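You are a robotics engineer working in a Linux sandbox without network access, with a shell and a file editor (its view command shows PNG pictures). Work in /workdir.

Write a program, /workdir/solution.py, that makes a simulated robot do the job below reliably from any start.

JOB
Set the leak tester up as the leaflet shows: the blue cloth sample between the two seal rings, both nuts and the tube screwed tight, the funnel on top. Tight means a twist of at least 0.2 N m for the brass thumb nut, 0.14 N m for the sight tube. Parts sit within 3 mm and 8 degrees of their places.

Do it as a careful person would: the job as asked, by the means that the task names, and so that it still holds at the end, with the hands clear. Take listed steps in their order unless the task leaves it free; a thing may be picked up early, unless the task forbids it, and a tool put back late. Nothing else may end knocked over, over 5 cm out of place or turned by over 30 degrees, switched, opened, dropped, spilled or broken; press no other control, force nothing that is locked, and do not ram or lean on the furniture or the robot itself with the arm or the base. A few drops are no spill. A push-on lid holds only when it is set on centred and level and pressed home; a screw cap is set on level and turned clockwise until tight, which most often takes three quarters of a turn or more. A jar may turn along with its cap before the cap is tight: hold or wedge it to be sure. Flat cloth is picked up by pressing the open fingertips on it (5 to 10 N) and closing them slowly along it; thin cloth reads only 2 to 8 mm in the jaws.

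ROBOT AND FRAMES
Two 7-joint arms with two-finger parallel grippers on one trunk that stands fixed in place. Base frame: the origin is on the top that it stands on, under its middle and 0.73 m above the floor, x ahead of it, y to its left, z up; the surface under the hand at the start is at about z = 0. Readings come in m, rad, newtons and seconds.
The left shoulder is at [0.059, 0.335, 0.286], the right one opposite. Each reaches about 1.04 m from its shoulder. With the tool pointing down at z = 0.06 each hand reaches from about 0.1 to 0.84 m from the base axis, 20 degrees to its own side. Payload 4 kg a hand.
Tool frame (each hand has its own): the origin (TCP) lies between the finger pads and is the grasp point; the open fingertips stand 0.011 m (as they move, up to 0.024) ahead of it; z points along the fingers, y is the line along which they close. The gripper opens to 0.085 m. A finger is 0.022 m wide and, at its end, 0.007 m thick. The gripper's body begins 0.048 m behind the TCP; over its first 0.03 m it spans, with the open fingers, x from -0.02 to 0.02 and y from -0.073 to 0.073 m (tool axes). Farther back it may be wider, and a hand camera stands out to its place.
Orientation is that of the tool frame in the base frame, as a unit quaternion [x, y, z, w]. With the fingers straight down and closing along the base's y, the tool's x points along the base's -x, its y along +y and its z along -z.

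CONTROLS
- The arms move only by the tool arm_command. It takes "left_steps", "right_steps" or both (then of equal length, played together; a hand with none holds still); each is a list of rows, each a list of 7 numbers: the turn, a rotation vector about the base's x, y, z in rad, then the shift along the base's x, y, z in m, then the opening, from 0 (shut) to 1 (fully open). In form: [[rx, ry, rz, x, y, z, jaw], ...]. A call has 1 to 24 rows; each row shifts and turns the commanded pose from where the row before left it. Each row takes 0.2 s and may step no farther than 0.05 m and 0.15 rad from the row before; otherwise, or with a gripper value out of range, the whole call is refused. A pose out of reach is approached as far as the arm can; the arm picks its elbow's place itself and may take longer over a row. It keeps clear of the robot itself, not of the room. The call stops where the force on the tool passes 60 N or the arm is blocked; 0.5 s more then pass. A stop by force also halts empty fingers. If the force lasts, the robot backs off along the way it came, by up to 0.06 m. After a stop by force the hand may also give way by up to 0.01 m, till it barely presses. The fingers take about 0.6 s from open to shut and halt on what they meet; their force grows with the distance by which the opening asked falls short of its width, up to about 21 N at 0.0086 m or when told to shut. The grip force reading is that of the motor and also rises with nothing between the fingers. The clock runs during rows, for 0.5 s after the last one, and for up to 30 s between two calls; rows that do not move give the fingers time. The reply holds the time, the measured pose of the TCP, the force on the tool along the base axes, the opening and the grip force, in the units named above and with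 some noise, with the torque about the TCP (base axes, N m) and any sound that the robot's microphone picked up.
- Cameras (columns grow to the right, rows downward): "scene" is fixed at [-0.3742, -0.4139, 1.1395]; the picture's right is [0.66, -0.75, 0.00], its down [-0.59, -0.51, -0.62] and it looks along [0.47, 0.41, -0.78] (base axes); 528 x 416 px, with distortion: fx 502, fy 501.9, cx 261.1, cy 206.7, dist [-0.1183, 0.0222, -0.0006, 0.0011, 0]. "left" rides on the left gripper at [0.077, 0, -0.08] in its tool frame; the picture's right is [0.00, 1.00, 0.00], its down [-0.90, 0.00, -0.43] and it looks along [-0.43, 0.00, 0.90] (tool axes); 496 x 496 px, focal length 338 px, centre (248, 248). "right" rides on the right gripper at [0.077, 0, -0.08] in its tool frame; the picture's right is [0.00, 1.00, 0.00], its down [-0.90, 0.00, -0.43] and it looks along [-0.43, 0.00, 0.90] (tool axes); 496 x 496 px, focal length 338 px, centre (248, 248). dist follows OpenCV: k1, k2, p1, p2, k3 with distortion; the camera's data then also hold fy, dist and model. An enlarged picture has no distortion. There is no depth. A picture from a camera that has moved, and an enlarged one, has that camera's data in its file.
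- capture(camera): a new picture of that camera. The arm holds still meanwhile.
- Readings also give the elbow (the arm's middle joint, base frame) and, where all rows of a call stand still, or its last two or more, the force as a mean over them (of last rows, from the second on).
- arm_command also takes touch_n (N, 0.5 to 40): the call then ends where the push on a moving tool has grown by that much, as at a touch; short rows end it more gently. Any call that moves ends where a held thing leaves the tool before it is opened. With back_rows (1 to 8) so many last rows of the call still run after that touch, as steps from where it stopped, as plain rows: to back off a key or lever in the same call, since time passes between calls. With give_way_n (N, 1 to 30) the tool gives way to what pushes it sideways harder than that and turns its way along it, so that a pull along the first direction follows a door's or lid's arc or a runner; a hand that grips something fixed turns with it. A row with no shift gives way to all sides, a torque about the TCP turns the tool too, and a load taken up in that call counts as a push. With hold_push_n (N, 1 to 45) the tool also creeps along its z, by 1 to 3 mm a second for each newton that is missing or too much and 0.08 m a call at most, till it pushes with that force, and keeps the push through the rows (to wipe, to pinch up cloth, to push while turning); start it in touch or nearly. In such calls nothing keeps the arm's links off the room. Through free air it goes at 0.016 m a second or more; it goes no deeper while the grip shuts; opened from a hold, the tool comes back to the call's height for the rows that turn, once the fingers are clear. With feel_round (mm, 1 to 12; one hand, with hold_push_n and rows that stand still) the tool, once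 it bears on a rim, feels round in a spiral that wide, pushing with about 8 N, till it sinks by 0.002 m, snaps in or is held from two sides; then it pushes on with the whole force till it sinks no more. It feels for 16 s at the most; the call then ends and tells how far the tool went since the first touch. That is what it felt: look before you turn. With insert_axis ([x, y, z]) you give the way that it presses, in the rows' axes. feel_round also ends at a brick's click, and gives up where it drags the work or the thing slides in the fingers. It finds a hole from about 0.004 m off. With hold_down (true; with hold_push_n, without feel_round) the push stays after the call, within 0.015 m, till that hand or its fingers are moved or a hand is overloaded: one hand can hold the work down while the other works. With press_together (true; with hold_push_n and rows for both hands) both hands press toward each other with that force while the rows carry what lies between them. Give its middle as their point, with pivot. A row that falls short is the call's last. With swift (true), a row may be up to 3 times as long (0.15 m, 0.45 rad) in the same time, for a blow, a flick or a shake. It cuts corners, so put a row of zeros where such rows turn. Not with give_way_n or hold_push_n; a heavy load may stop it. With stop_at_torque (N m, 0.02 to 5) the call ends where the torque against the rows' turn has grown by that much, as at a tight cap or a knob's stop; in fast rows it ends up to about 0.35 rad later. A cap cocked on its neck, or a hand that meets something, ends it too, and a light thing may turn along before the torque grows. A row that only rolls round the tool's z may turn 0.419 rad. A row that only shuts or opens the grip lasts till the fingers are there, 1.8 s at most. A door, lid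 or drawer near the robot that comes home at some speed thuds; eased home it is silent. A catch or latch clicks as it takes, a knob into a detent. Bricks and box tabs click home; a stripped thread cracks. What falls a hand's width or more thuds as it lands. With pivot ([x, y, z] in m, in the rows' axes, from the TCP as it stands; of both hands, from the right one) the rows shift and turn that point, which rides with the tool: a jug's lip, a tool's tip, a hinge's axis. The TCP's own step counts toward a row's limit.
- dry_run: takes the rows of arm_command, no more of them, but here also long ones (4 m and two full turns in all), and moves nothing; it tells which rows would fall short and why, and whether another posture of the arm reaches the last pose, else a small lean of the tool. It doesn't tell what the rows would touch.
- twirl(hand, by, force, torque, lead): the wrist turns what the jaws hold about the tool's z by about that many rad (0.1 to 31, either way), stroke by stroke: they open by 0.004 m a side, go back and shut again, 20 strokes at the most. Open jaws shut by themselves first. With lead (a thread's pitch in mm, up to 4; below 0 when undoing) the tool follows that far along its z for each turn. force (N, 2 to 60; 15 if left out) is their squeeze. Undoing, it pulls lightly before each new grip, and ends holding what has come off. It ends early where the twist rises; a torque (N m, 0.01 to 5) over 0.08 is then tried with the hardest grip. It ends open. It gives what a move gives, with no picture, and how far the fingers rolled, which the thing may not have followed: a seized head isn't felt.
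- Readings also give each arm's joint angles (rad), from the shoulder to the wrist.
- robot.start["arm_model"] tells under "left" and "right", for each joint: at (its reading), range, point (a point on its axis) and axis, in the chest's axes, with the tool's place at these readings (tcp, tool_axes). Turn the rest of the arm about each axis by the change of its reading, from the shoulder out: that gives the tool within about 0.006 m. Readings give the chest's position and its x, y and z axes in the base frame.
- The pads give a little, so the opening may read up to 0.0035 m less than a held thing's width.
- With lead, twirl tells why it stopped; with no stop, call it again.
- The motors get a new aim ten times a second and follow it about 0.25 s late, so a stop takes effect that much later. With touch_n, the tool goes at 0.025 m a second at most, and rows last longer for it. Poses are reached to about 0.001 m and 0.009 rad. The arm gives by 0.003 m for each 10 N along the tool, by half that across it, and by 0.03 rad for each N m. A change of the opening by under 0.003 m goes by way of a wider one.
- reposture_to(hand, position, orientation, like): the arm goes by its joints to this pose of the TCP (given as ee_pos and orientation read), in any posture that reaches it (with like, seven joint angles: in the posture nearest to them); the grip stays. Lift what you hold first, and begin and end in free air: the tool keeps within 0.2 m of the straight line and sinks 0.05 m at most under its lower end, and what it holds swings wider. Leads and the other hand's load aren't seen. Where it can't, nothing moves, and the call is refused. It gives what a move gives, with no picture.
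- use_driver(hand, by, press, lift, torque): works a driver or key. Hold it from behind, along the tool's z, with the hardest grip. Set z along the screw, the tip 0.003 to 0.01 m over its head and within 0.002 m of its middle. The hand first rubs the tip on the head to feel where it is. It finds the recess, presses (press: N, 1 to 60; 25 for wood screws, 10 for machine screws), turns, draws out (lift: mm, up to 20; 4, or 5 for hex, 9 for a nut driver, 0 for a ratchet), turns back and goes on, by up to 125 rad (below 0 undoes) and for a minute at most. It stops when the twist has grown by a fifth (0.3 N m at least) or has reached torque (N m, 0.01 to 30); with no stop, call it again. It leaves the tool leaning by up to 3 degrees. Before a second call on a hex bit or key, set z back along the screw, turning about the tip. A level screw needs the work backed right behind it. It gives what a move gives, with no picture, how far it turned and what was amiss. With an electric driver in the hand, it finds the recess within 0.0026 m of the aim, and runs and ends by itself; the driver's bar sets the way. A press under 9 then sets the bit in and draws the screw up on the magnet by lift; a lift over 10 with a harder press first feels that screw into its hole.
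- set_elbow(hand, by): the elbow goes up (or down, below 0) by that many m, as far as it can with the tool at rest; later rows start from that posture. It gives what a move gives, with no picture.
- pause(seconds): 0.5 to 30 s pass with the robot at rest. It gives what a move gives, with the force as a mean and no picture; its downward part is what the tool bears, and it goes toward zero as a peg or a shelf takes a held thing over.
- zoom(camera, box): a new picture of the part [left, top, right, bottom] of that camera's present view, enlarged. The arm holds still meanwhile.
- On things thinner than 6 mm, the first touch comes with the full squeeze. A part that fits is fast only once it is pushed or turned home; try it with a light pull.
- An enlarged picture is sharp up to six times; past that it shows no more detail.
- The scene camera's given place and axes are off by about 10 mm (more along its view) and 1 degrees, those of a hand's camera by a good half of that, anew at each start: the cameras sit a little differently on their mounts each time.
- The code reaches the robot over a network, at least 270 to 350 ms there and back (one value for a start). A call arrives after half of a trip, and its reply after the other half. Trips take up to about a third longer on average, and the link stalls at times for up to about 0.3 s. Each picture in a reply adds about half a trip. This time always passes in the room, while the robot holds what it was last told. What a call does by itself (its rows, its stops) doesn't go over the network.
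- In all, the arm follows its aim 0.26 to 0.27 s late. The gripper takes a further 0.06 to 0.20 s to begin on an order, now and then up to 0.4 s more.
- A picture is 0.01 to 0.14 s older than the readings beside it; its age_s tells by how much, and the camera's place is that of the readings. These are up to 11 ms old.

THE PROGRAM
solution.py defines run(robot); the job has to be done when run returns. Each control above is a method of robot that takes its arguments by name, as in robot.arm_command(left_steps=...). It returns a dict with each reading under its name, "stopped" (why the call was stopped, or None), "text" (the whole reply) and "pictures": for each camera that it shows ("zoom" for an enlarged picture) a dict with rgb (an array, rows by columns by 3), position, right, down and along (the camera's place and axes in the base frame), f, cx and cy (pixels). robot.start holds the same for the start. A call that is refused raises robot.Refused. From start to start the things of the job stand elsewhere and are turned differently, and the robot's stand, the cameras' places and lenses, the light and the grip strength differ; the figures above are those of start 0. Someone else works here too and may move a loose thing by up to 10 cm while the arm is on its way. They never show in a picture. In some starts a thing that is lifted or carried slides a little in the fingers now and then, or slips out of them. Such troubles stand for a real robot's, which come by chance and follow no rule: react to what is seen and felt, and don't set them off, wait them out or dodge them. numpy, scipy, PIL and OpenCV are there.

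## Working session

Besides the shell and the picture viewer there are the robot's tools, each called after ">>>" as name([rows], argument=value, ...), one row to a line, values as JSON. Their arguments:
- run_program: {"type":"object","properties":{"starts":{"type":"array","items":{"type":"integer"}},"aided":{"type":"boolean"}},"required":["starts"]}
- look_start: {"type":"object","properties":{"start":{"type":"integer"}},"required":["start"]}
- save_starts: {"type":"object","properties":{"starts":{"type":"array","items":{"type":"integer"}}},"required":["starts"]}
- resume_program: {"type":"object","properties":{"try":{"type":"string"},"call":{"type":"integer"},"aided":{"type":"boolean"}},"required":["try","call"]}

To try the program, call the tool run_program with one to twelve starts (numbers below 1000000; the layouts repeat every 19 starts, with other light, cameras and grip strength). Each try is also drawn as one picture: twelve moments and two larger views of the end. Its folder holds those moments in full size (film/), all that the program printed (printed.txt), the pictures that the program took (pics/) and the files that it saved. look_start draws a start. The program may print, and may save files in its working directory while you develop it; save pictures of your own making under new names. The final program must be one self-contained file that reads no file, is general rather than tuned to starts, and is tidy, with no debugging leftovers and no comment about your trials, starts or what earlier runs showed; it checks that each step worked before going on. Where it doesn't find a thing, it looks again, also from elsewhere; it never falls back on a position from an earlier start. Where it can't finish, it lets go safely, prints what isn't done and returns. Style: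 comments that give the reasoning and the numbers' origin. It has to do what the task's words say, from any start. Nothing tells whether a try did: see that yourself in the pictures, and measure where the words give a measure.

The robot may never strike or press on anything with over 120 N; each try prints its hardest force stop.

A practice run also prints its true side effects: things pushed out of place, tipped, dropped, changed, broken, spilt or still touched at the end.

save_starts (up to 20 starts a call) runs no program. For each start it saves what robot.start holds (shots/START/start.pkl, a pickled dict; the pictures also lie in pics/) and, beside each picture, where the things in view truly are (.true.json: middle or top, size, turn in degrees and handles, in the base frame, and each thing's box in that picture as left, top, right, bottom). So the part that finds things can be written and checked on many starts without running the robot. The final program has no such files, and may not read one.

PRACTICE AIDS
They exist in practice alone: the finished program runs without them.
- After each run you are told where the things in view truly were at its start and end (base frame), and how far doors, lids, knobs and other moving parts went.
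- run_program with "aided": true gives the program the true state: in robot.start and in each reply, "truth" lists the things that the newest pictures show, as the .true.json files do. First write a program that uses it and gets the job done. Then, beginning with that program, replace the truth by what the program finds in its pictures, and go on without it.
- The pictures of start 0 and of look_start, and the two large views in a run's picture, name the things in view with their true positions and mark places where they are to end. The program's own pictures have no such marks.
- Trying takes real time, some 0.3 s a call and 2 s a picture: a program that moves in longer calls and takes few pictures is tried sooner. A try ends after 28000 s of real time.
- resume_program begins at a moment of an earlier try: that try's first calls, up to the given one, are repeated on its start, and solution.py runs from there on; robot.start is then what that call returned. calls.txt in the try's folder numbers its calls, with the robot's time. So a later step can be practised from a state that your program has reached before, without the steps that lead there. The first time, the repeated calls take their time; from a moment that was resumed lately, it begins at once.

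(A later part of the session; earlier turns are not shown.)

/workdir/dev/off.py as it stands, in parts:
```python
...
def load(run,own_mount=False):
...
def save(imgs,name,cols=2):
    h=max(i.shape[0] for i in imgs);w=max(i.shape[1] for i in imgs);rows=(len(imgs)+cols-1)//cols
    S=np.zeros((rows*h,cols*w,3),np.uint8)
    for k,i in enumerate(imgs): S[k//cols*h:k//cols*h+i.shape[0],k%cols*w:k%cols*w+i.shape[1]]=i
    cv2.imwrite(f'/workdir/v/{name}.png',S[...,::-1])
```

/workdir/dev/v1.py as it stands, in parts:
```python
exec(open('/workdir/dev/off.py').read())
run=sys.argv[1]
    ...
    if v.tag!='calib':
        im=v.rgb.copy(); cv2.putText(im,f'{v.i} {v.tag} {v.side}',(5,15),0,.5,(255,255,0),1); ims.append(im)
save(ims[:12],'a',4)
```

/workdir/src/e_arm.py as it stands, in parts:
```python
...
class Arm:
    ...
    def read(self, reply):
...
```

>>> run_program(starts=[2,5,4,13,7,1], aided=true)

```text
start 2: the program ran to its end; ended at 1406 s after 516 calls; force stops 0; side effects: none; picture: runs/012_start2/film.png
truly, at the start (base frame, m): tester base middle [0.258, 0.151, 0.049], turned 46.0 degrees; drip cup middle [0.425, 0.483, 0.013], turned 86.0 degrees; spacer post middle [0.148, 0.306, 0.02], turned -164.0 degrees; spacer post middle [0.41, 0.125, 0.02], turned -141.0 degrees; pinned plate middle [0.324, 0.361, 0.011], turned 90.0 degrees; seal ring middle [0.16, -0.059, 0.019], turned -60.0 degrees; seal ring middle [0.23, -0.18, 0.019], turned -60.0 degrees; sample hoop middle [0.195, -0.119, 0.019], turned -60.0 degrees; socket plate middle [0.553, 0.551, 0.011], turned -142.0 degrees; funnel middle [0.282, -0.122, 0.034], turned -60.0 degrees; brass thumb nut middle [0.42, 0.242, 0.007], turned -9.0 degrees; brass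 thumb nut middle [0.428, 0.384, 0.007], turned -46.0 degrees; sight tube middle [0.215, -0.029, 0.078], turned 139.0 degrees; tester leaflet middle [0.569, 0.18, 0.133], turned -90.0 degrees; parts board middle [0.227, -0.101, 0.014], turned -60.0 degrees
truly, at the end (base frame, m): tester base middle [0.254, 0.152, 0.049], turned 43.0 degrees; drip cup middle [0.253, 0.152, 0.028], turned 67.0 degrees; spacer post middle [0.297, 0.194, 0.035], turned -91.0 degrees; pinned plate middle [0.254, 0.153, 0.066], turned 43.0 degrees; sample hoop middle [0.253, 0.154, 0.072], turned -56.0 degrees; socket plate middle [0.251, 0.152, 0.094], turned -136.0 degrees; funnel middle [0.429, -0.035, 0.019], turned 6.0 degrees; brass thumb nut middle [0.21, 0.111, 0.091], turned 64.0 degrees; brass thumb nut middle [0.267, 0.19, 0.104], turned 179.0 degrees; sight tube middle [0.233, 0.152, 0.167], turned -47.0 degrees; tester leaflet middle [0.569, 0.18, 0.133], turned -90.0 degrees; parts board middle [0.226, -0.101, 0.014], turned -60.0 degrees
 ] z 0.0 [ 0. -0.  1.] 0.68
  gap 55.9 off [-0.5  0.4 -0.6] [-0.4  0.8  1.4]
  tester [-0.65 -0.58  0.  ] 0.002 0.75
  hold [0.08 0.31 0.38] [0.    0.004 0.   ] 0.76 free [0.12 0.3  0.47] [0.001 0.003 0.001] 0.78
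  press 79.8 [0.1 0.  1.7] 18
  press 79.8 [-0.7  0.3  3.7] 4
  seated [ 0.12 -0.15  0.  ] 0.75
thumb nut left final effort 0.07 lean 0.0 tw -0.1 0.6 call 389
  found [-0.5  1.   0. ] z 0.0 [ 0. -0.  1.] 0.76
  gap 27.0 off [-0.5 -0.3 -1.2] [ 0.7  0.7 -0.9]
  hold [-0.39  0.27 -0.1 ] [-0.    -0.009 -0.   ] 0.85 free [-0.3   0.29 -0.09] [ 0.002 -0.02   0.   ] 0.82
  tester [0.95 0.64 0.  ] -0.001 0.86
  press 93.4 [-1.2  0.5  2.7] 12
  twirl 90.9  j7 3.1 gap 41 [ 0.1 -0.5 -0.1] [-0.01  0.03  0.02] 16.406 6
  twirl 88.3  j7 3.1 gap 41 [ 0.2 -0.9 -0.1] [-0.02  0.02  0.03] 15.708 6
  twirl 86.6  j7 3.1 gap 41 [ 0.2 -0.7 -0.4] [-0.01 -0.01  0.03] 15.708 6
  twirl 85.8 the twist at the wrist rose to the torqu j7 2.3 gap 40 [ 0.2 -0.3  0.6] [ 0.02 -0.02  0.02] 11.99 6
  seated [-1.41  1.07  0.  ] 0.71
thumb nut left final effort 0.09 lean 0.0 tw -0.4 -0.5 call 424
  found [-0.3  0.1  0. ] z 0.0 [0. 0. 1.] 0.78
  gap 26.0 off [-0.5 -0.4 -0.1] [-0.5  0.   1.1]
  hold [-0.76  0.28 -0.16] [-0.   -0.02 -0.  ] 0.82 free [-0.41  0.31  0.05] [ 0.003 -0.036 -0.   ] 0.88
  tester [-1.24 -0.76  0.  ] -0.004 0.76
  press 97.6 [-1.1 -0.5  3.7] 12
  twirl 102.5  j7 3.1 gap 40 [ 0.3 -0.3  0. ] [0.01 0.   0.  ] 17.453 6
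  twirl 106.7 the grip shut on nothing j7 0.7 gap 0 [0.2 0.2 0.5] [0.   0.02 0.04] 9.425 4
  seated [ 0.11 -0.07  0.  ] 0.29
sight tube left final effort 0.01 lean 0.0 tw 0.1 0.0 call 457
  found [-0.2  0.5  0. ] z 8.0 [ 0. -0.  1.] 0.93
  gap 30.2 off [ 0.2 -0.2  0.1] [ 1.  -0.4  0.6]
  hold [-0.36  0.31  0.08] [0.    0.007 0.   ] 0.91 free [-0.12  0.19  0.88] [-0.002  0.006  0.   ] 0.86
  tester [-0.52 -0.65  0.  ] -0.000 0.43
  press 102.6 [ 0.6 -0.5  3.5] 13
  twirl 100.5 the grip shut on nothing j7 -0.3 gap 0 [ 0.4 -0.6  0.4] [ 0.   -0.01  0.  ] 2.827 3
  seated [ 0.27 -0.01  0.  ] 0.23
funnel left final effort 0.01 lean 0.0 tw -0.1 0.0 call 487
  found [-0.9  0.6  0. ] z 12.0 [ 0. -0.  1.] 0.89
  gap 55.9 off [-0.3 -0.2 -0.2] [ 0.   0.1 -0.1]
  hold [0.1  0.29 0.39] [-0.     0.004  0.   ] 0.95 free [0.33 0.17 0.58] [-0.004  0.002  0.   ] 0.94
  tester [-3.47  2.1   0.  ] -0.005 0.39
  press 217.9 [2.4 1.  1.9] 16
  press 214.6 [1.2 0.3 1.7] 7
  press 212.3 [ 0.9 -0.2  1.6] 5
  press 209.8 [1.  0.  2.7] 4
  seated [0.08 0.35 0.  ] 0.21
clock 1405.0

start 5: the program ran to its end; ended at 1297 s after 500 calls; force stops 0; side effects: none; picture: runs/012_start5/film.png
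truly, at the start (base frame, m): tester base middle [0.243, 0.128, 0.049], turned -81.0 degrees; drip cup middle [0.447, -0.099, 0.013], turned -99.0 degrees; spacer post middle [0.131, 0.238, 0.02], turned -64.0 degrees; spacer post middle [0.195, 0.309, 0.02], turned -174.0 degrees; pinned plate middle [0.335, 0.358, 0.011], turned -97.0 degrees; seal ring middle [0.284, -0.1, 0.019], turned -107.0 degrees; seal ring middle [0.243, -0.234, 0.019], turned -107.0 degrees; sample hoop middle [0.263, -0.167, 0.019], turned -107.0 degrees; socket plate middle [0.465, 0.374, 0.011], turned 41.0 degrees; funnel middle [0.308, -0.283, 0.03], turned -59.0 degrees; brass thumb nut middle [0.462, 0.14, 0.007], turned 60.0 degrees; brass thumb nut middle [0.478, 0.243, 0.007], turned -175.0 degrees; sight tube middle [0.383, -0.004, 0.015], turned 163.0 degrees; tester leaflet middle [0.619, 0.03, 0.133], turned -90.0 degrees; parts board middle [0.298, -0.178, 0.014], turned -107.0 degrees
truly, at the end (base frame, m): tester base middle [0.243, 0.129, 0.049], turned -81.0 degrees; pinned plate middle [0.243, 0.128, 0.066], turned 99.0 degrees; sample hoop middle [0.244, 0.127, 0.072], turned -119.0 degrees; socket plate middle [0.243, 0.13, 0.092], turned -81.0 degrees; funnel middle [0.109, 0.175, 0.022], turned 160.0 degrees; brass thumb nut middle [0.234, 0.188, 0.091], turned -128.0 degrees; brass thumb nut middle [0.278, 0.063, 0.105], turned -69.0 degrees; sight tube middle [0.084, 0.588, 0.015], turned -99.0 degrees; parts board middle [0.299, -0.178, 0.014], turned -107.0 degrees; tester leaflet middle [0.619, 0.03, 0.133], turned -90.0 degrees
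ster [0.56 0.09 0.  ] 0.000 0.65
  press 93.8 [-0.7 -1.5  3.8] 12
  twirl 92.0  j7 -3.0 gap 40 [ 0.4 -0.2 -0.7] [0.02 0.01 0.  ] 15.882 6
  twirl 88.9  j7 -3.0 gap 40 [-0.2  0.2  0.8] [ 0.02 -0.01 -0.04] 15.708 6
  twirl 87.2  j7 -3.0 gap 39 [ 0.4  1.2 -0.2] [-0.01  0.   -0.03] 15.708 6
  twirl 85.4 the twist at the wrist rose to the torqu j7 -0.9 gap 39 [ 0.8 -1.  -0.1] [-0.01  0.01 -0.03] 12.898 7
  seated [0.7  1.17 0.  ] 0.6
thumb nut left final effort 0.35 lean 0.0 tw 0.2 -0.1 call 340
  found [0.5 0.3 0. ] z 0.0 [-0.  0.  1.] 0.72
  gap 0.1 off [ 0.1 -0.1  0. ] [0.  0.2 0.1]
TROUBLE the fingers closed to 0 mm and not on the thumb nut
thumb nut left final effort 0.01 lean 0.0 tw 0.1 -0.1 call 355
  found [1.3 0.1 1.2] z 1.2 [-0.06  0.01  1.  ] 0.83
  gap 26.6 off [-1.   0.1  0.4] [ 0.4 -0.9  0.2]
  hold [-0.12  0.24 -0.09] [-0.    -0.002  0.   ] 0.79 free [-0.36  0.28 -0.4 ] [ 0.004 -0.002 -0.   ] 0.8
  tester [-0.24  0.3   0.  ] -0.005 0.48
  press 98.8 [0.3 0.5 3.9] 12
  twirl 103.3  j7 3.0 gap 41 [-0.7 -0.1 -0.3] [ 0.01 -0.03 -0.03] 16.755 6
  twirl 107.1 the grip shut on nothing j7 0.6 gap 0 [-0.1 -0.6  0.6] [0.01 0.   0.  ] 6.283 3
  seated [-0.   -1.05  0.  ] 0.22
sight tube right [0.37 0.2  0.  ] effort 4.62 lean -1.0 tw -0.3 -0.0 call 395
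  found [ 0.6  0.  -0.1] z 14.9 [0.29 0.96 0.  ] 0.8
  gap 28.7 off [-0.6 -0.4  0.3] [-0.3  0.  -0.2]
  hold [-0.03 -0.34 -0.65] [-0.     0.001 -0.   ] 0.73 free [ 0.42  0.25 -0.81] [ 0.005 -0.002 -0.   ] 0.79
  press 0.3 [-0.1 -0.3  5.9] 6
sight tube right final effort 0.00 lean 0.0 tw -0.0 -0.0 call 424
  found [-0.4  1.   0. ] z 0.0 [-0. -0.  1.] 0.76
  gap 29.3 off [-0.2  0.2  0.2] [-0.2  0.2 -0.4]
  hold [-0.18  0.07  0.  ] [ 0.    -0.001  0.   ] 0.88 free [-0.21  0.17  0.04] [ 0.003  0.003 -0.   ] 0.89
  tester [-0.15  0.44  0.  ] 0.002 0.52
  press 103.4 [-0.5 -0.2  3.4] 14
  twirl 100.3 the grip shut on nothing j7 -0.3 gap 0 [ 0.4  0.1 -0.6] [ 0.02  0.02 -0.01] 3.316 2
  seated [-0.82  0.07  0.  ] 0.14
funnel left final effort 0.31 lean 0.0 tw 0.1 0.0 call 455
  found [ 0.3 -0.8  0. ] z 8.0 [-0.  0.  1.] 0.92
  gap 54.6 off [0.3 0.9 0.5] [ 0.3 -0.1  0.2]
  hold [-0.14  0.17  0.36] [ 0.    -0.004  0.   ] 0.95 free [0.28 0.06 0.7 ] [-0.003 -0.008 -0.   ] 0.95
  tester [ 0.36 -0.26  0.  ] -0.001 0.44
  press 207.3 [0.4 0.4 0.2] 16
  press 201.6 [0.4 0.1 0.1] 4
  press 194.9 [ 0.8  0.1 -0.1] 4
  press 189.4 [-0.1 -0.3 -0.1] 4
  press 183.2 [ 0.7 -0.3 -0.3] 4
  seated [ 0.35 -0.24  0.  ] 0.16
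clock 1296.5

start 4: the program ran to its end; ended at 286 s after 144 calls; force stops 0; side effects: none; picture: runs/012_start4/film.png
truly, at the start (base frame, m): tester base middle [0.37, 0.226, 0.049], turned 98.0 degrees; drip cup middle [0.399, 0.037, 0.013], turned 137.0 degrees; spacer post middle [0.571, 0.474, 0.02], turned -133.0 degrees; spacer post middle [0.173, 0.269, 0.02], turned 99.0 degrees; pinned plate middle [0.158, 0.437, 0.011], turned 75.0 degrees; seal ring middle [0.332, -0.082, 0.019], turned -92.0 degrees; seal ring middle [0.328, -0.222, 0.019], turned -92.0 degrees; sample hoop middle [0.33, -0.152, 0.019], turned -92.0 degrees; socket plate middle [0.384, 0.482, 0.011], turned 62.0 degrees; funnel middle [0.444, -0.278, 0.019], turned -127.0 degrees; brass thumb nut middle [0.483, 0.166, 0.007], turned -75.0 degrees; brass thumb nut middle [0.479, 0.257, 0.007], turned -105.0 degrees; sight tube middle [0.405, -0.109, 0.078], turned -92.0 degrees; tester leaflet middle [0.62, 0.14, 0.133], turned -92.0 degrees; parts board middle [0.366, -0.153, 0.014], turned -92.0 degrees
truly, at the end (base frame, m): tester base middle [0.37, 0.226, 0.049], turned 98.0 degrees; drip cup middle [0.37, 0.228, 0.028], turned 164.0 degrees; spacer post middle [0.362, 0.286, 0.035], turned -173.0 degrees; spacer post middle [0.38, 0.168, 0.035], turned 128.0 degrees; pinned plate middle [0.158, 0.437, 0.011], turned 75.0 degrees; seal ring middle [0.332, -0.082, 0.019], turned -92.0 degrees; seal ring middle [0.328, -0.222, 0.019], turned -92.0 degrees; sample hoop middle [0.33, -0.152, 0.019], turned -92.0 degrees; socket plate middle [0.384, 0.482, 0.011], turned 62.0 degrees; funnel middle [0.444, -0.278, 0.019], turned -127.0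 degrees; brass thumb nut middle [0.483, 0.166, 0.007], turned -75.0 degrees; brass thumb nut middle [0.479, 0.257, 0.007], turned -105.0 degrees; sight tube middle [0.405, -0.109, 0.078], turned -92.0 degrees; tester leaflet middle [0.62, 0.14, 0.133], turned -92.0 degrees
calib left 8 [-2.2  1.6  9.3  1.6  3.3  7.8] [370.4 226.4   0. ] 0.82
calib right 7 [-1.2 -2.8 -1.5  5.7  6.3  5.3] [370.6 226.3   0. ] 0.88
drip cup right final effort 0.01 lean 0.0 tw 0.0 -0.1 call 48
  found [ 0.  -0.5  0. ] z 0.0 [ 0. -0.  1.] 0.86
  gap 40.9 off [-0.2  0.4 -0.2] [ 0.9 -0.8  0.3]
  hold [ 0.4  -0.18  0.29] [-0.    -0.011 -0.   ] 0.76 free [ 0.88 -0.25  0.99] [-0.002 -0.012  0.   ] 0.81
  tester [-0.03 -0.02  0.  ] -0.003 0.9
  press 15.2 [-0.8 -0.4  2. ] 10
  press 15.1 [ 0.1 -0.5  4.6] 4
  seated [0.04 1.03 0.  ] 0.8
spacer post right final effort 0.15 lean 0.0 tw 1.0 0.1 call 81
  found [-0.5  0.   0. ] z 0.0 [-0. -0.  1.] 0.89
  gap 17.1 off [-0.1 -0.4  0.3] [0.5 0.2 0.6]
  hold [-0.86 -0.49  0.14] [ 0.    -0.009 -0.   ] 0.83 free [-0.34 -0.5   1.11] [-0.007 -0.006 -0.   ] 0.81
  tester [-0.1   0.01  0.  ] 0.003 0.73
  press 83.8 [-0.7 -1.7  3.7] 24
   STOP right stopped in row 2 (right hand): it sank and bears again, or is held from two sides; the commanded pose is now t
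  feel 14.9
  press 14.9 [-0.8 -1.2  4.4] 4
  seated [0.17 0.44 0.  ] 0.94
spacer post left final effort 0.38 lean 0.0 tw -0.0 0.2 call 113
  found [ 0.  -0.6  0. ] z 0.0 [0. 0. 1.] 0.88
  gap 18.0 off [ 0. -0.  0.] [ 1.  -0.1  0.2]
  hold [-0.61 -0.04  0.15] [0.    0.008 0.   ] 0.92 free [0.13 0.   1.79] [ 0.002  0.021 -0.   ] 0.94
  tester [0.1  0.24 0.  ] 0.003 0.77
  press 69.9 [-0.4 -0.1  0.5] 24
  press 38.4 [ 1.  -0.5  0.1] 24
  press 15.3 [-0.5  0.   1.2] 18
  press 15.3 [-0.2  0.3  6. ] 4
  seated [0.1  0.53 0.  ] 0.97
Traceback (most recent call last):
  File "solution.py", line 1170, in run
    try: job.run()
         ~~~~~~~^^
  File "solution.py", line 1121, in run
    self.do(step)
    ~~~~~~~^^^^^^
  File "solution.py", line 1100, in do
    raise Trouble(f'no hand can bring the {step.name} to its place')
<run_path>.Trouble: no hand can bring the pinned plate to its place

clock 285.8

start 13: the program ran to its end; ended at 266 s after 133 calls; force stops 0; side effects: none; picture: runs/012_start13/film.png
truly, at the start (base frame, m): tester base middle [0.297, 0.054, 0.049], turned 162.0 degrees; drip cup middle [0.188, 0.267, 0.013], turned 2.0 degrees; spacer post middle [0.283, 0.312, 0.02], turned -122.0 degrees; spacer post middle [0.365, 0.29, 0.02], turned -18.0 degrees; pinned plate middle [0.108, 0.46, 0.011], turned 3.0 degrees; seal ring middle [0.271, -0.133, 0.019], turned -73.0 degrees; seal ring middle [0.313, -0.266, 0.019], turned -73.0 degrees; sample hoop middle [0.292, -0.199, 0.019], turned -73.0 degrees; socket plate middle [0.373, 0.417, 0.011], turned -92.0 degrees; funnel middle [0.408, -0.284, 0.023], turned 46.0 degrees; brass thumb nut middle [0.409, 0.199, 0.007], turned -69.0 degrees; brass thumb nut middle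 [0.536, 0.38, 0.007], turned -18.0 degrees; sight tube middle [0.346, -0.088, 0.078], turned -138.0 degrees; tester leaflet middle [0.568, 0.127, 0.133], turned -89.0 degrees; parts board middle [0.327, -0.188, 0.014], turned -73.0 degrees
truly, at the end (base frame, m): tester base middle [0.297, 0.054, 0.049], turned 162.0 degrees; drip cup middle [0.297, 0.054, 0.028], turned -47.0 degrees; spacer post middle [0.354, 0.036, 0.035], turned -153.0 degrees; spacer post middle [0.24, 0.073, 0.035], turned -23.0 degrees; pinned plate middle [0.108, 0.46, 0.011], turned 3.0 degrees; seal ring middle [0.271, -0.133, 0.019], turned -73.0 degrees; seal ring middle [0.313, -0.266, 0.019], turned -73.0 degrees; sample hoop middle [0.292, -0.199, 0.019], turned -73.0 degrees; socket plate middle [0.373, 0.417, 0.011], turned -92.0 degrees; funnel middle [0.408, -0.284, 0.023], turned 46.0 degrees; brass thumb nut middle [0.409, 0.199, 0.007], turned -69.0 degrees; brass thumb nut middle [0.536, 0.38, 0.007], turned -18.0 degrees; sight tube middle [0.346, -0.088, 0.078], turned -138.0 degrees; parts board middle [0.327, -0.188, 0.014], turned -73.0 degrees; tester leaflet middle [0.568, 0.127, 0.133], turned -89.0 degrees
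calib left 8 [ 0.  -0.8  0.2 -8.7 -4.   6.7] [297.1  54.4   0. ] 0.85
calib right 7 [-0.6  0.3 -1.5  4.6  6.  -4.4] [297.1  54.4   0. ] 0.85
drip cup right final effort 0.06 lean 0.0 tw 0.0 0.5 call 49
  found [0.2 0.1 0. ] z 0.0 [-0. -0.  1.] 0.83
  gap 40.0 off [-0.1  0.1  0.5] [-0.8  0.6 -0.2]
  hold [ 0.54  0.13 -0.02] [ 0.    -0.011  0.   ] 0.79 free [0.66 0.13 0.01] [-0.    -0.015 -0.   ] 0.78
  tester [-0.11 -0.09  0.  ] -0.000 0.96
  press 15.4 [-0.8 -0.6  3.6] 10
  seated [ 0.2 -0.6  0. ] 0.76
spacer post right final effort 0.07 lean 0.0 tw -0.0 0.2 call 77
  found [-0.4 -0.7  0. ] z 0.0 [0. 0. 1.] 0.73
  gap 17.2 off [0.6 0.9 1.2] [ 0.9 -0.6  0.1]
  hold [-0.16  0.26  0.14] [-0.    -0.014 -0.   ] 0.85 free [-0.    0.3   0.36] [ 0.003 -0.015  0.   ] 0.85
  tester [-0.4   0.05  0.  ] -0.002 0.76
  press 61.9 [-0.3 -0.3  0.2] 24
  press 22.2 [-0.7 -0.1 -0.3] 24
  press 14.7 [-0.9 -1.8  5.6] 8
  seated [ 0.52 -0.04  0.  ] 0.95
spacer post right final effort 0.26 lean 0.0 tw 0.1 0.2 call 107
  found [-0.2  0.3  0. ] z 0.0 [ 0. -0.  1.] 0.86
  gap 17.5 off [ 0.  -0.  -0.4] [-0.4  0.  -0.4]
  hold [-0.21  0.17  0.13] [-0.    -0.011 -0.   ] 0.83 free [0.3  0.18 1.09] [-0.    -0.006 -0.   ] 0.85
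  tester [0.63 0.22 0.  ] 0.002 0.79
  press 83.8 [-1.3 -1.3  5.3] 24
   STOP right stopped in row 2 (right hand): it sank and bears again, or is held from two sides; the commanded pose is now t
  feel 15.1
  press 15.1 [ 0.8 -1.   5. ] 4
  seated [0.22 0.47 0.  ] 0.95
Traceback (most recent call last):
  File "solution.py", line 1170, in run
    try: job.run()
         ~~~~~~~^^
  File "solution.py", line 1121, in run
    self.do(step)
    ~~~~~~~^^^^^^
  File "solution.py", line 1100, in do
    raise Trouble(f'no hand can bring the {step.name} to its place')
<run_path>.Trouble: no hand can bring the pinned plate to its place

clock 264.9

start 7: the program ran to its end; ended at 604 s after 334 calls; force stops 0; side effects: none; picture: runs/012_start7/film.png
truly, at the start (base frame, m): tester base middle [0.304, 0.138, 0.049], turned 123.0 degrees; drip cup middle [0.675, 0.275, 0.013], turned -77.0 degrees; spacer post middle [0.608, 0.184, 0.02], turned 175.0 degrees; spacer post middle [0.544, 0.185, 0.02], turned -135.0 degrees; pinned plate middle [0.596, 0.397, 0.011], turned -147.0 degrees; seal ring middle [0.128, -0.036, 0.019], turned -132.0 degrees; seal ring middle [0.034, -0.14, 0.019], turned -132.0 degrees; sample hoop middle [0.081, -0.088, 0.019], turned -132.0 degrees; socket plate middle [0.319, 0.46, 0.011], turned -120.0 degrees; funnel middle [0.105, -0.171, 0.034], turned -132.0 degrees; brass thumb nut middle [0.5, 0.13, 0.007], turned -168.0 degrees; brass thumb nut middle [0.528, 0.264, 0.007], turned -133.0 degrees; sight tube middle [0.366, -0.084, 0.015], turned 136.0 degrees; tester leaflet middle [0.518, -0.084, 0.133], turned -134.0 degrees; parts board middle [0.108, -0.113, 0.014], turned -132.0 degrees
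truly, at the end (base frame, m): tester base middle [0.304, 0.138, 0.049], turned 123.0 degrees; drip cup middle [0.303, 0.138, 0.028], turned -113.0 degrees; spacer post middle [0.271, 0.189, 0.035], turned -178.0 degrees; spacer post middle [0.337, 0.087, 0.035], turned -162.0 degrees; pinned plate middle [0.304, 0.138, 0.066], turned 123.0 degrees; seal ring middle [0.304, 0.137, 0.066], turned -116.0 degrees; sample hoop middle [0.305, 0.137, 0.071], turned -93.0 degrees; socket plate middle [0.305, 0.138, 0.089], turned 123.0 degrees; funnel middle [0.106, -0.171, 0.034], turned -132.0 degrees; brass thumb nut middle [0.5, 0.13, 0.007], turned -168.0 degrees; brass thumb nut middle [0.472, 0.231, 0.014], turned -4.0 degrees; sight tube middle [0.366, -0.084, 0.015], turned 136.0 degrees; tester leaflet middle [0.518, -0.084, 0.133], turned -134.0 degrees; parts board middle [0.108, -0.113, 0.014], turned -132.0 degrees
 ] [ 0.3 -0.2 -1.2]
  hold [-0.7   0.26  0.28] [ 0.     0.009 -0.   ] 0.84 free [-0.54  0.28  0.49] [0.003 0.008 0.   ] 0.84
  tester [0.03 0.21 0.  ] 0.002 0.87
  press 63.9 [-0.2  0.4  2.8] 14
  seated [ 0.02 -0.99  0.  ] 0.91
sample hoop left final effort 0.27 lean 0.0 tw 0.0 0.3 call 227
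  found [-0.2  0.2  0. ] z 16.0 [0. 0. 1.] 0.99
  gap 43.6 off [ 0.3 -0.  -0.1] [-0.2  0.2 -0.1]
  hold [-0.2   0.27  0.3 ] [0.    0.005 0.   ] 0.79 free [-0.1   0.25  0.84] [-0.005  0.02  -0.   ] 0.83
  tester [ 0.19 -0.29  0.  ] -0.002 0.84
  press 69.1 [0.3 1.4 7.1] 11
  seated [ 0.23 -0.7   0.  ] 0.94
seal ring left final effort 0.34 lean 0.0 tw -0.6 0.3 call 249
  found [-0.2  0.4  0. ] z 16.0 [ 0. -0.  1.] 0.89
  gap 43.4 off [-0.6  0.4  0.1] [-0.5  0.2 -0.3]
  hold [-0.44  0.21  0.33] [-0.     0.008  0.   ] 0.86 free [0.02 0.25 0.93] [-0.006 -0.    -0.   ] 0.9
  tester [-0.21  0.11  0.  ] -0.001 0.85
  press 73.5 [1.3 1.4 4.8] 9
  seated [ 0.56 -0.77  0.  ] 0.91
socket plate left final effort 0.19 lean 0.0 tw -0.6 0.3 call 280
  found [-1.  -0.5  0. ] z 0.0 [ 0. -0.  1.] 0.69
  gap 56.1 off [0.  0.  0.2] [-0.3 -0.2 -0.1]
  tester [-0.42 -0.52  0.  ] 0.001 0.82
  hold [-0.56  0.19  0.82] [ 0.     0.002 -0.   ] 0.75 free [0.02 0.31 1.53] [ 0.001 -0.003 -0.   ] 0.88
  press 83.6 [-0.9  0.3  2.7] 18
   STOP left stopped in row 2 (left hand): it sank and bears again, or is held from two sides; the commanded pose is now th
  feel 78.7
  press 78.7 [-0.6  0.9  2.9] 4
  seated [1.26 0.21 0.  ] 0.82
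thumb nut left final effort 0.01 lean 0.0 tw 0.1 0.0 call 313
  found [-0.4  0.6  0. ] z 0.0 [-0. -0.  1.] 0.67
  gap 26.9 off [-0.2 -0.3 -0.6] [-0.4  0.1  0.4]
   STOP left stopped in row 1 (left hand): the held thing left the tool; the commanded pose is now the measured one
le "solution.py", line 1170, in run
    try: job.run()
         ~~~~~~~^^
  File "solution.py", line 1121, in run
    self.do(step)
    ~~~~~~~^^^^^^
  File "solution.py", line 1115, in do
    return self.fit(plan.arm, step, plan.end)
           ~~~~~~~~^^^^^^^^^^^^^^^^^^^^^^^^^^
  File "solution.py", line 1061, in fit
    self.travel(arm, hover)
    ~~~~~~~~~~~^^^^^^^^^^^^
  File "solution.py", line 868, in travel
    raise Trouble(f'the {arm.side} hand did not get to {goal.p.round(3)}: {arm.stopped or "no way there"}')
<run_path>.Trouble: the left hand did not get to [0.336 0.087 0.146]: stopped in row 1 (left hand): the held thing left the tool; the commanded pose is now the measured one

clock 603.9

start 1: the program ran to its end; ended at 1151 s after 439 calls; force stops 0; side effects: none; picture: runs/012_start1/film.png
truly, at the start (base frame, m): tester base middle [0.172, 0.106, 0.049], turned 153.0 degrees; drip cup middle [0.373, -0.077, 0.013], turned 80.0 degrees; spacer post middle [0.445, -0.114, 0.02], turned 73.0 degrees; spacer post middle [0.363, 0.305, 0.02], turned 58.0 degrees; pinned plate middle [0.22, 0.317, 0.011], turned -39.0 degrees; seal ring middle [0.254, -0.19, 0.019], turned -110.0 degrees; seal ring middle [0.205, -0.321, 0.019], turned -110.0 degrees; sample hoop middle [0.23, -0.255, 0.019], turned -110.0 degrees; socket plate middle [0.579, 0.369, 0.011], turned -173.0 degrees; funnel middle [0.283, -0.323, 0.034], turned -110.0 degrees; brass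 thumb nut middle [0.435, 0.21, 0.007], turned -99.0 degrees; brass thumb nut middle [0.421, 0.15, 0.007], turned -110.0 degrees; sight tube middle [0.324, -0.189, 0.078], turned 138.0 degrees; tester leaflet middle [0.611, 0.058, 0.133], turned -90.0 degrees; parts board middle [0.264, -0.268, 0.014], turned -110.0 degrees
truly, at the end (base frame, m): tester base middle [0.172, 0.106, 0.049], turned 153.0 degrees; drip cup middle [0.172, 0.106, 0.028], turned 156.0 degrees; spacer post middle [0.226, 0.079, 0.035], turned 105.0 degrees; spacer post middle [0.118, 0.134, 0.035], turned 93.0 degrees; pinned plate middle [0.172, 0.106, 0.066], turned -27.0 degrees; seal ring middle [0.173, 0.106, 0.067], turned 9.0 degrees; sample hoop middle [0.171, 0.107, 0.073], turned -50.0 degrees; socket plate middle [0.173, 0.107, 0.092], turned 153.0 degrees; funnel middle [0.176, 0.106, 0.108], turned -147.0 degrees; brass thumb nut middle [0.225, 0.079, 0.091], turned -38.0 degrees; brass thumb nut middle [0.146, 0.13, 0.102], turned 106.0 degrees; sight tube middle [0.341, 0.0, 0.015], turned 65.0 degrees; parts board middle [0.264, -0.268, 0.014], turned -110.0 degrees
 0.     0.001] 0.83
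  press 88.0 [ 0.2  0.1 -0.9] 18
  press 84.4 [0.6 0.5 3.5] 9
   STOP left stopped in row 2 (left hand): it sank and bears again, or is held from two sides; the commanded pose is now th
  feel 79.6
  press 79.5 [-0.1  0.1  3.4] 4
  seated [-1.37  1.64  0.  ] 0.8
thumb nut left final effort 0.01 lean 0.0 tw 0.1 -0.0 call 305
  found [0.1 0.6 0. ] z 0.0 [0. 0. 1.] 0.77
  gap 26.0 off [ 0.3 -0.  -0.2] [-0.3 -0.1 -0.5]
  hold [ 0.23 -0.08 -0.27] [ 0.    -0.015  0.   ] 0.75 free [ 1.04 -0.15  0.32] [ 0.002 -0.062  0.   ] 0.91
  tester [-0.22 -0.26  0.  ] 0.003 0.56
  press 98.3 [0.7 0.6 3.5] 12
  twirl 92.4  j7 3.0 gap 39 [ 0.3  0.3 -0.6] [0.02 0.   0.03] 16.755 6
  twirl 89.5  j7 3.0 gap 41 [-0.3  0.  -0.4] [ 0.02 -0.02  0.  ] 15.708 6
  twirl 89.2  j7 3.1 gap 41 [-0.2 -0.1  1. ] [ 0.02  0.   -0.03] 12.741 5
  twirl 87.7  j7 3.1 gap 41 [0.8 0.3 0.4] [-0.02  0.02  0.  ] 12.566 5
  twirl 87.5 the twist at the wrist rose to the torqu j7 1.2 gap 41 [-0.4 -0.2  0. ] [-0.04  0.01  0.03] 3.84 4
  seated [-1.97  1.17  0.  ] 0.74
thumb nut right final effort 0.35 lean 0.0 tw -0.0 -0.5 call 339
  found [-0.3  0.3  0. ] z 0.0 [0. 0. 1.] 0.71
  gap 26.6 off [-0.7 -1.2  0.5] [-0.3  0.6  0.7]
  hold [-1.31  0.12 -0.22] [-0.    -0.017  0.   ] 0.72 free [-1.57  0.18 -0.66] [-0.001 -0.035  0.   ] 0.82
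  tester [0.58 0.   0.  ] -0.001 0.47
  press 98.4 [0.8 0.2 4. ] 12
  twirl 103.9 the grip shut on nothing j7 -0.4 gap 0 [-0.3  0.3 -0.5] [0.   0.   0.01] 9.948 4
  seated [-0.68  1.79  0.  ] 0.2
sight tube right final effort 0.01 lean 0.0 tw -0.1 -0.1 call 374
  found [-0.4 -0.4  0. ] z 8.0 [-0. -0.  1.] 0.83
  gap 28.8 off [-0.1  0.2  0.1] [0.8 0.2 0.9]
  hold [-0.47  0.07  0.06] [ 0.     0.001 -0.   ] 0.9 free [-0.37  0.08  0.34] [0.    0.001 0.   ] 0.89
  tester [-1.27  0.65  0.  ] -0.008 0.5
  press 104.5 [-0.3  0.7  2.5] 14
  twirl 101.0 the grip shut on nothing j7 -0.2 gap 0 [-1.6 -0.6 -0.2] [ 0.01  0.01 -0.01] 3.316 2
  seated [0.52 0.45 0.  ] 0.14
funnel left final effort 0.52 lean 0.0 tw -0.1 0.1 call 397
  found [-0.1 -0.1  0. ] z 12.0 [-0. -0.  1.] 0.98
  gap 55.0 off [-0.2 -0.2 -0.5] [-0.4 -1.1 -0.1]
  hold [ 0.17 -0.12  0.16] [-0.     0.001 -0.   ] 0.94 free [ 0.3  -0.05  0.26] [ 0.002 -0.    -0.   ] 0.94
  tester [1.83 0.31 0.  ] -0.003 0.48
  press 210.6 [-0.4 -0.3 -0.5] 16
  press 205.3 [-0.1 -0.2  0.2] 4
  press 199.7 [ 0.   0.5 -0.1] 4
  press 194.4 [-0.1 -0.3 -0.5] 4
  press 189.1 [0.6 0.  0.6] 4
  seated [0.03 0.04 0.  ] 0.13
clock 1150.5
```

```bash
cd /workdir && cat > dev/v2.py <<'E'
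exec(open('/workdir/dev/off.py').read())
run=sys.argv[1];pat=sys.argv[2];a=int(sys.argv[3]);b=int(sys.argv[4])
views,things=load(f'/workdir/runs/{run}')
ims=[]
for v in views:
    if pat in v.tag:
        im=v.rgb.copy(); cv2.putText(im,f'{v.i} {v.tag} {v.side}',(5,15),0,.5,(255,255,0),1); ims.append(im)
print(len(ims))
save(ims[a:b],sys.argv[5] if len(sys.argv)>5 else 'a',4)
E
python3 dev/v2.py 012_start2 'place thumb' 0 12; tail -5 runs/012_start7/calls.txt | cut -c1-300
```

```text
10
330 598.8 s arm_command
331 600.4 s arm_command
332 602.5 s arm_command
333 602.9 s dry_run
334 603.9 s arm_command
```

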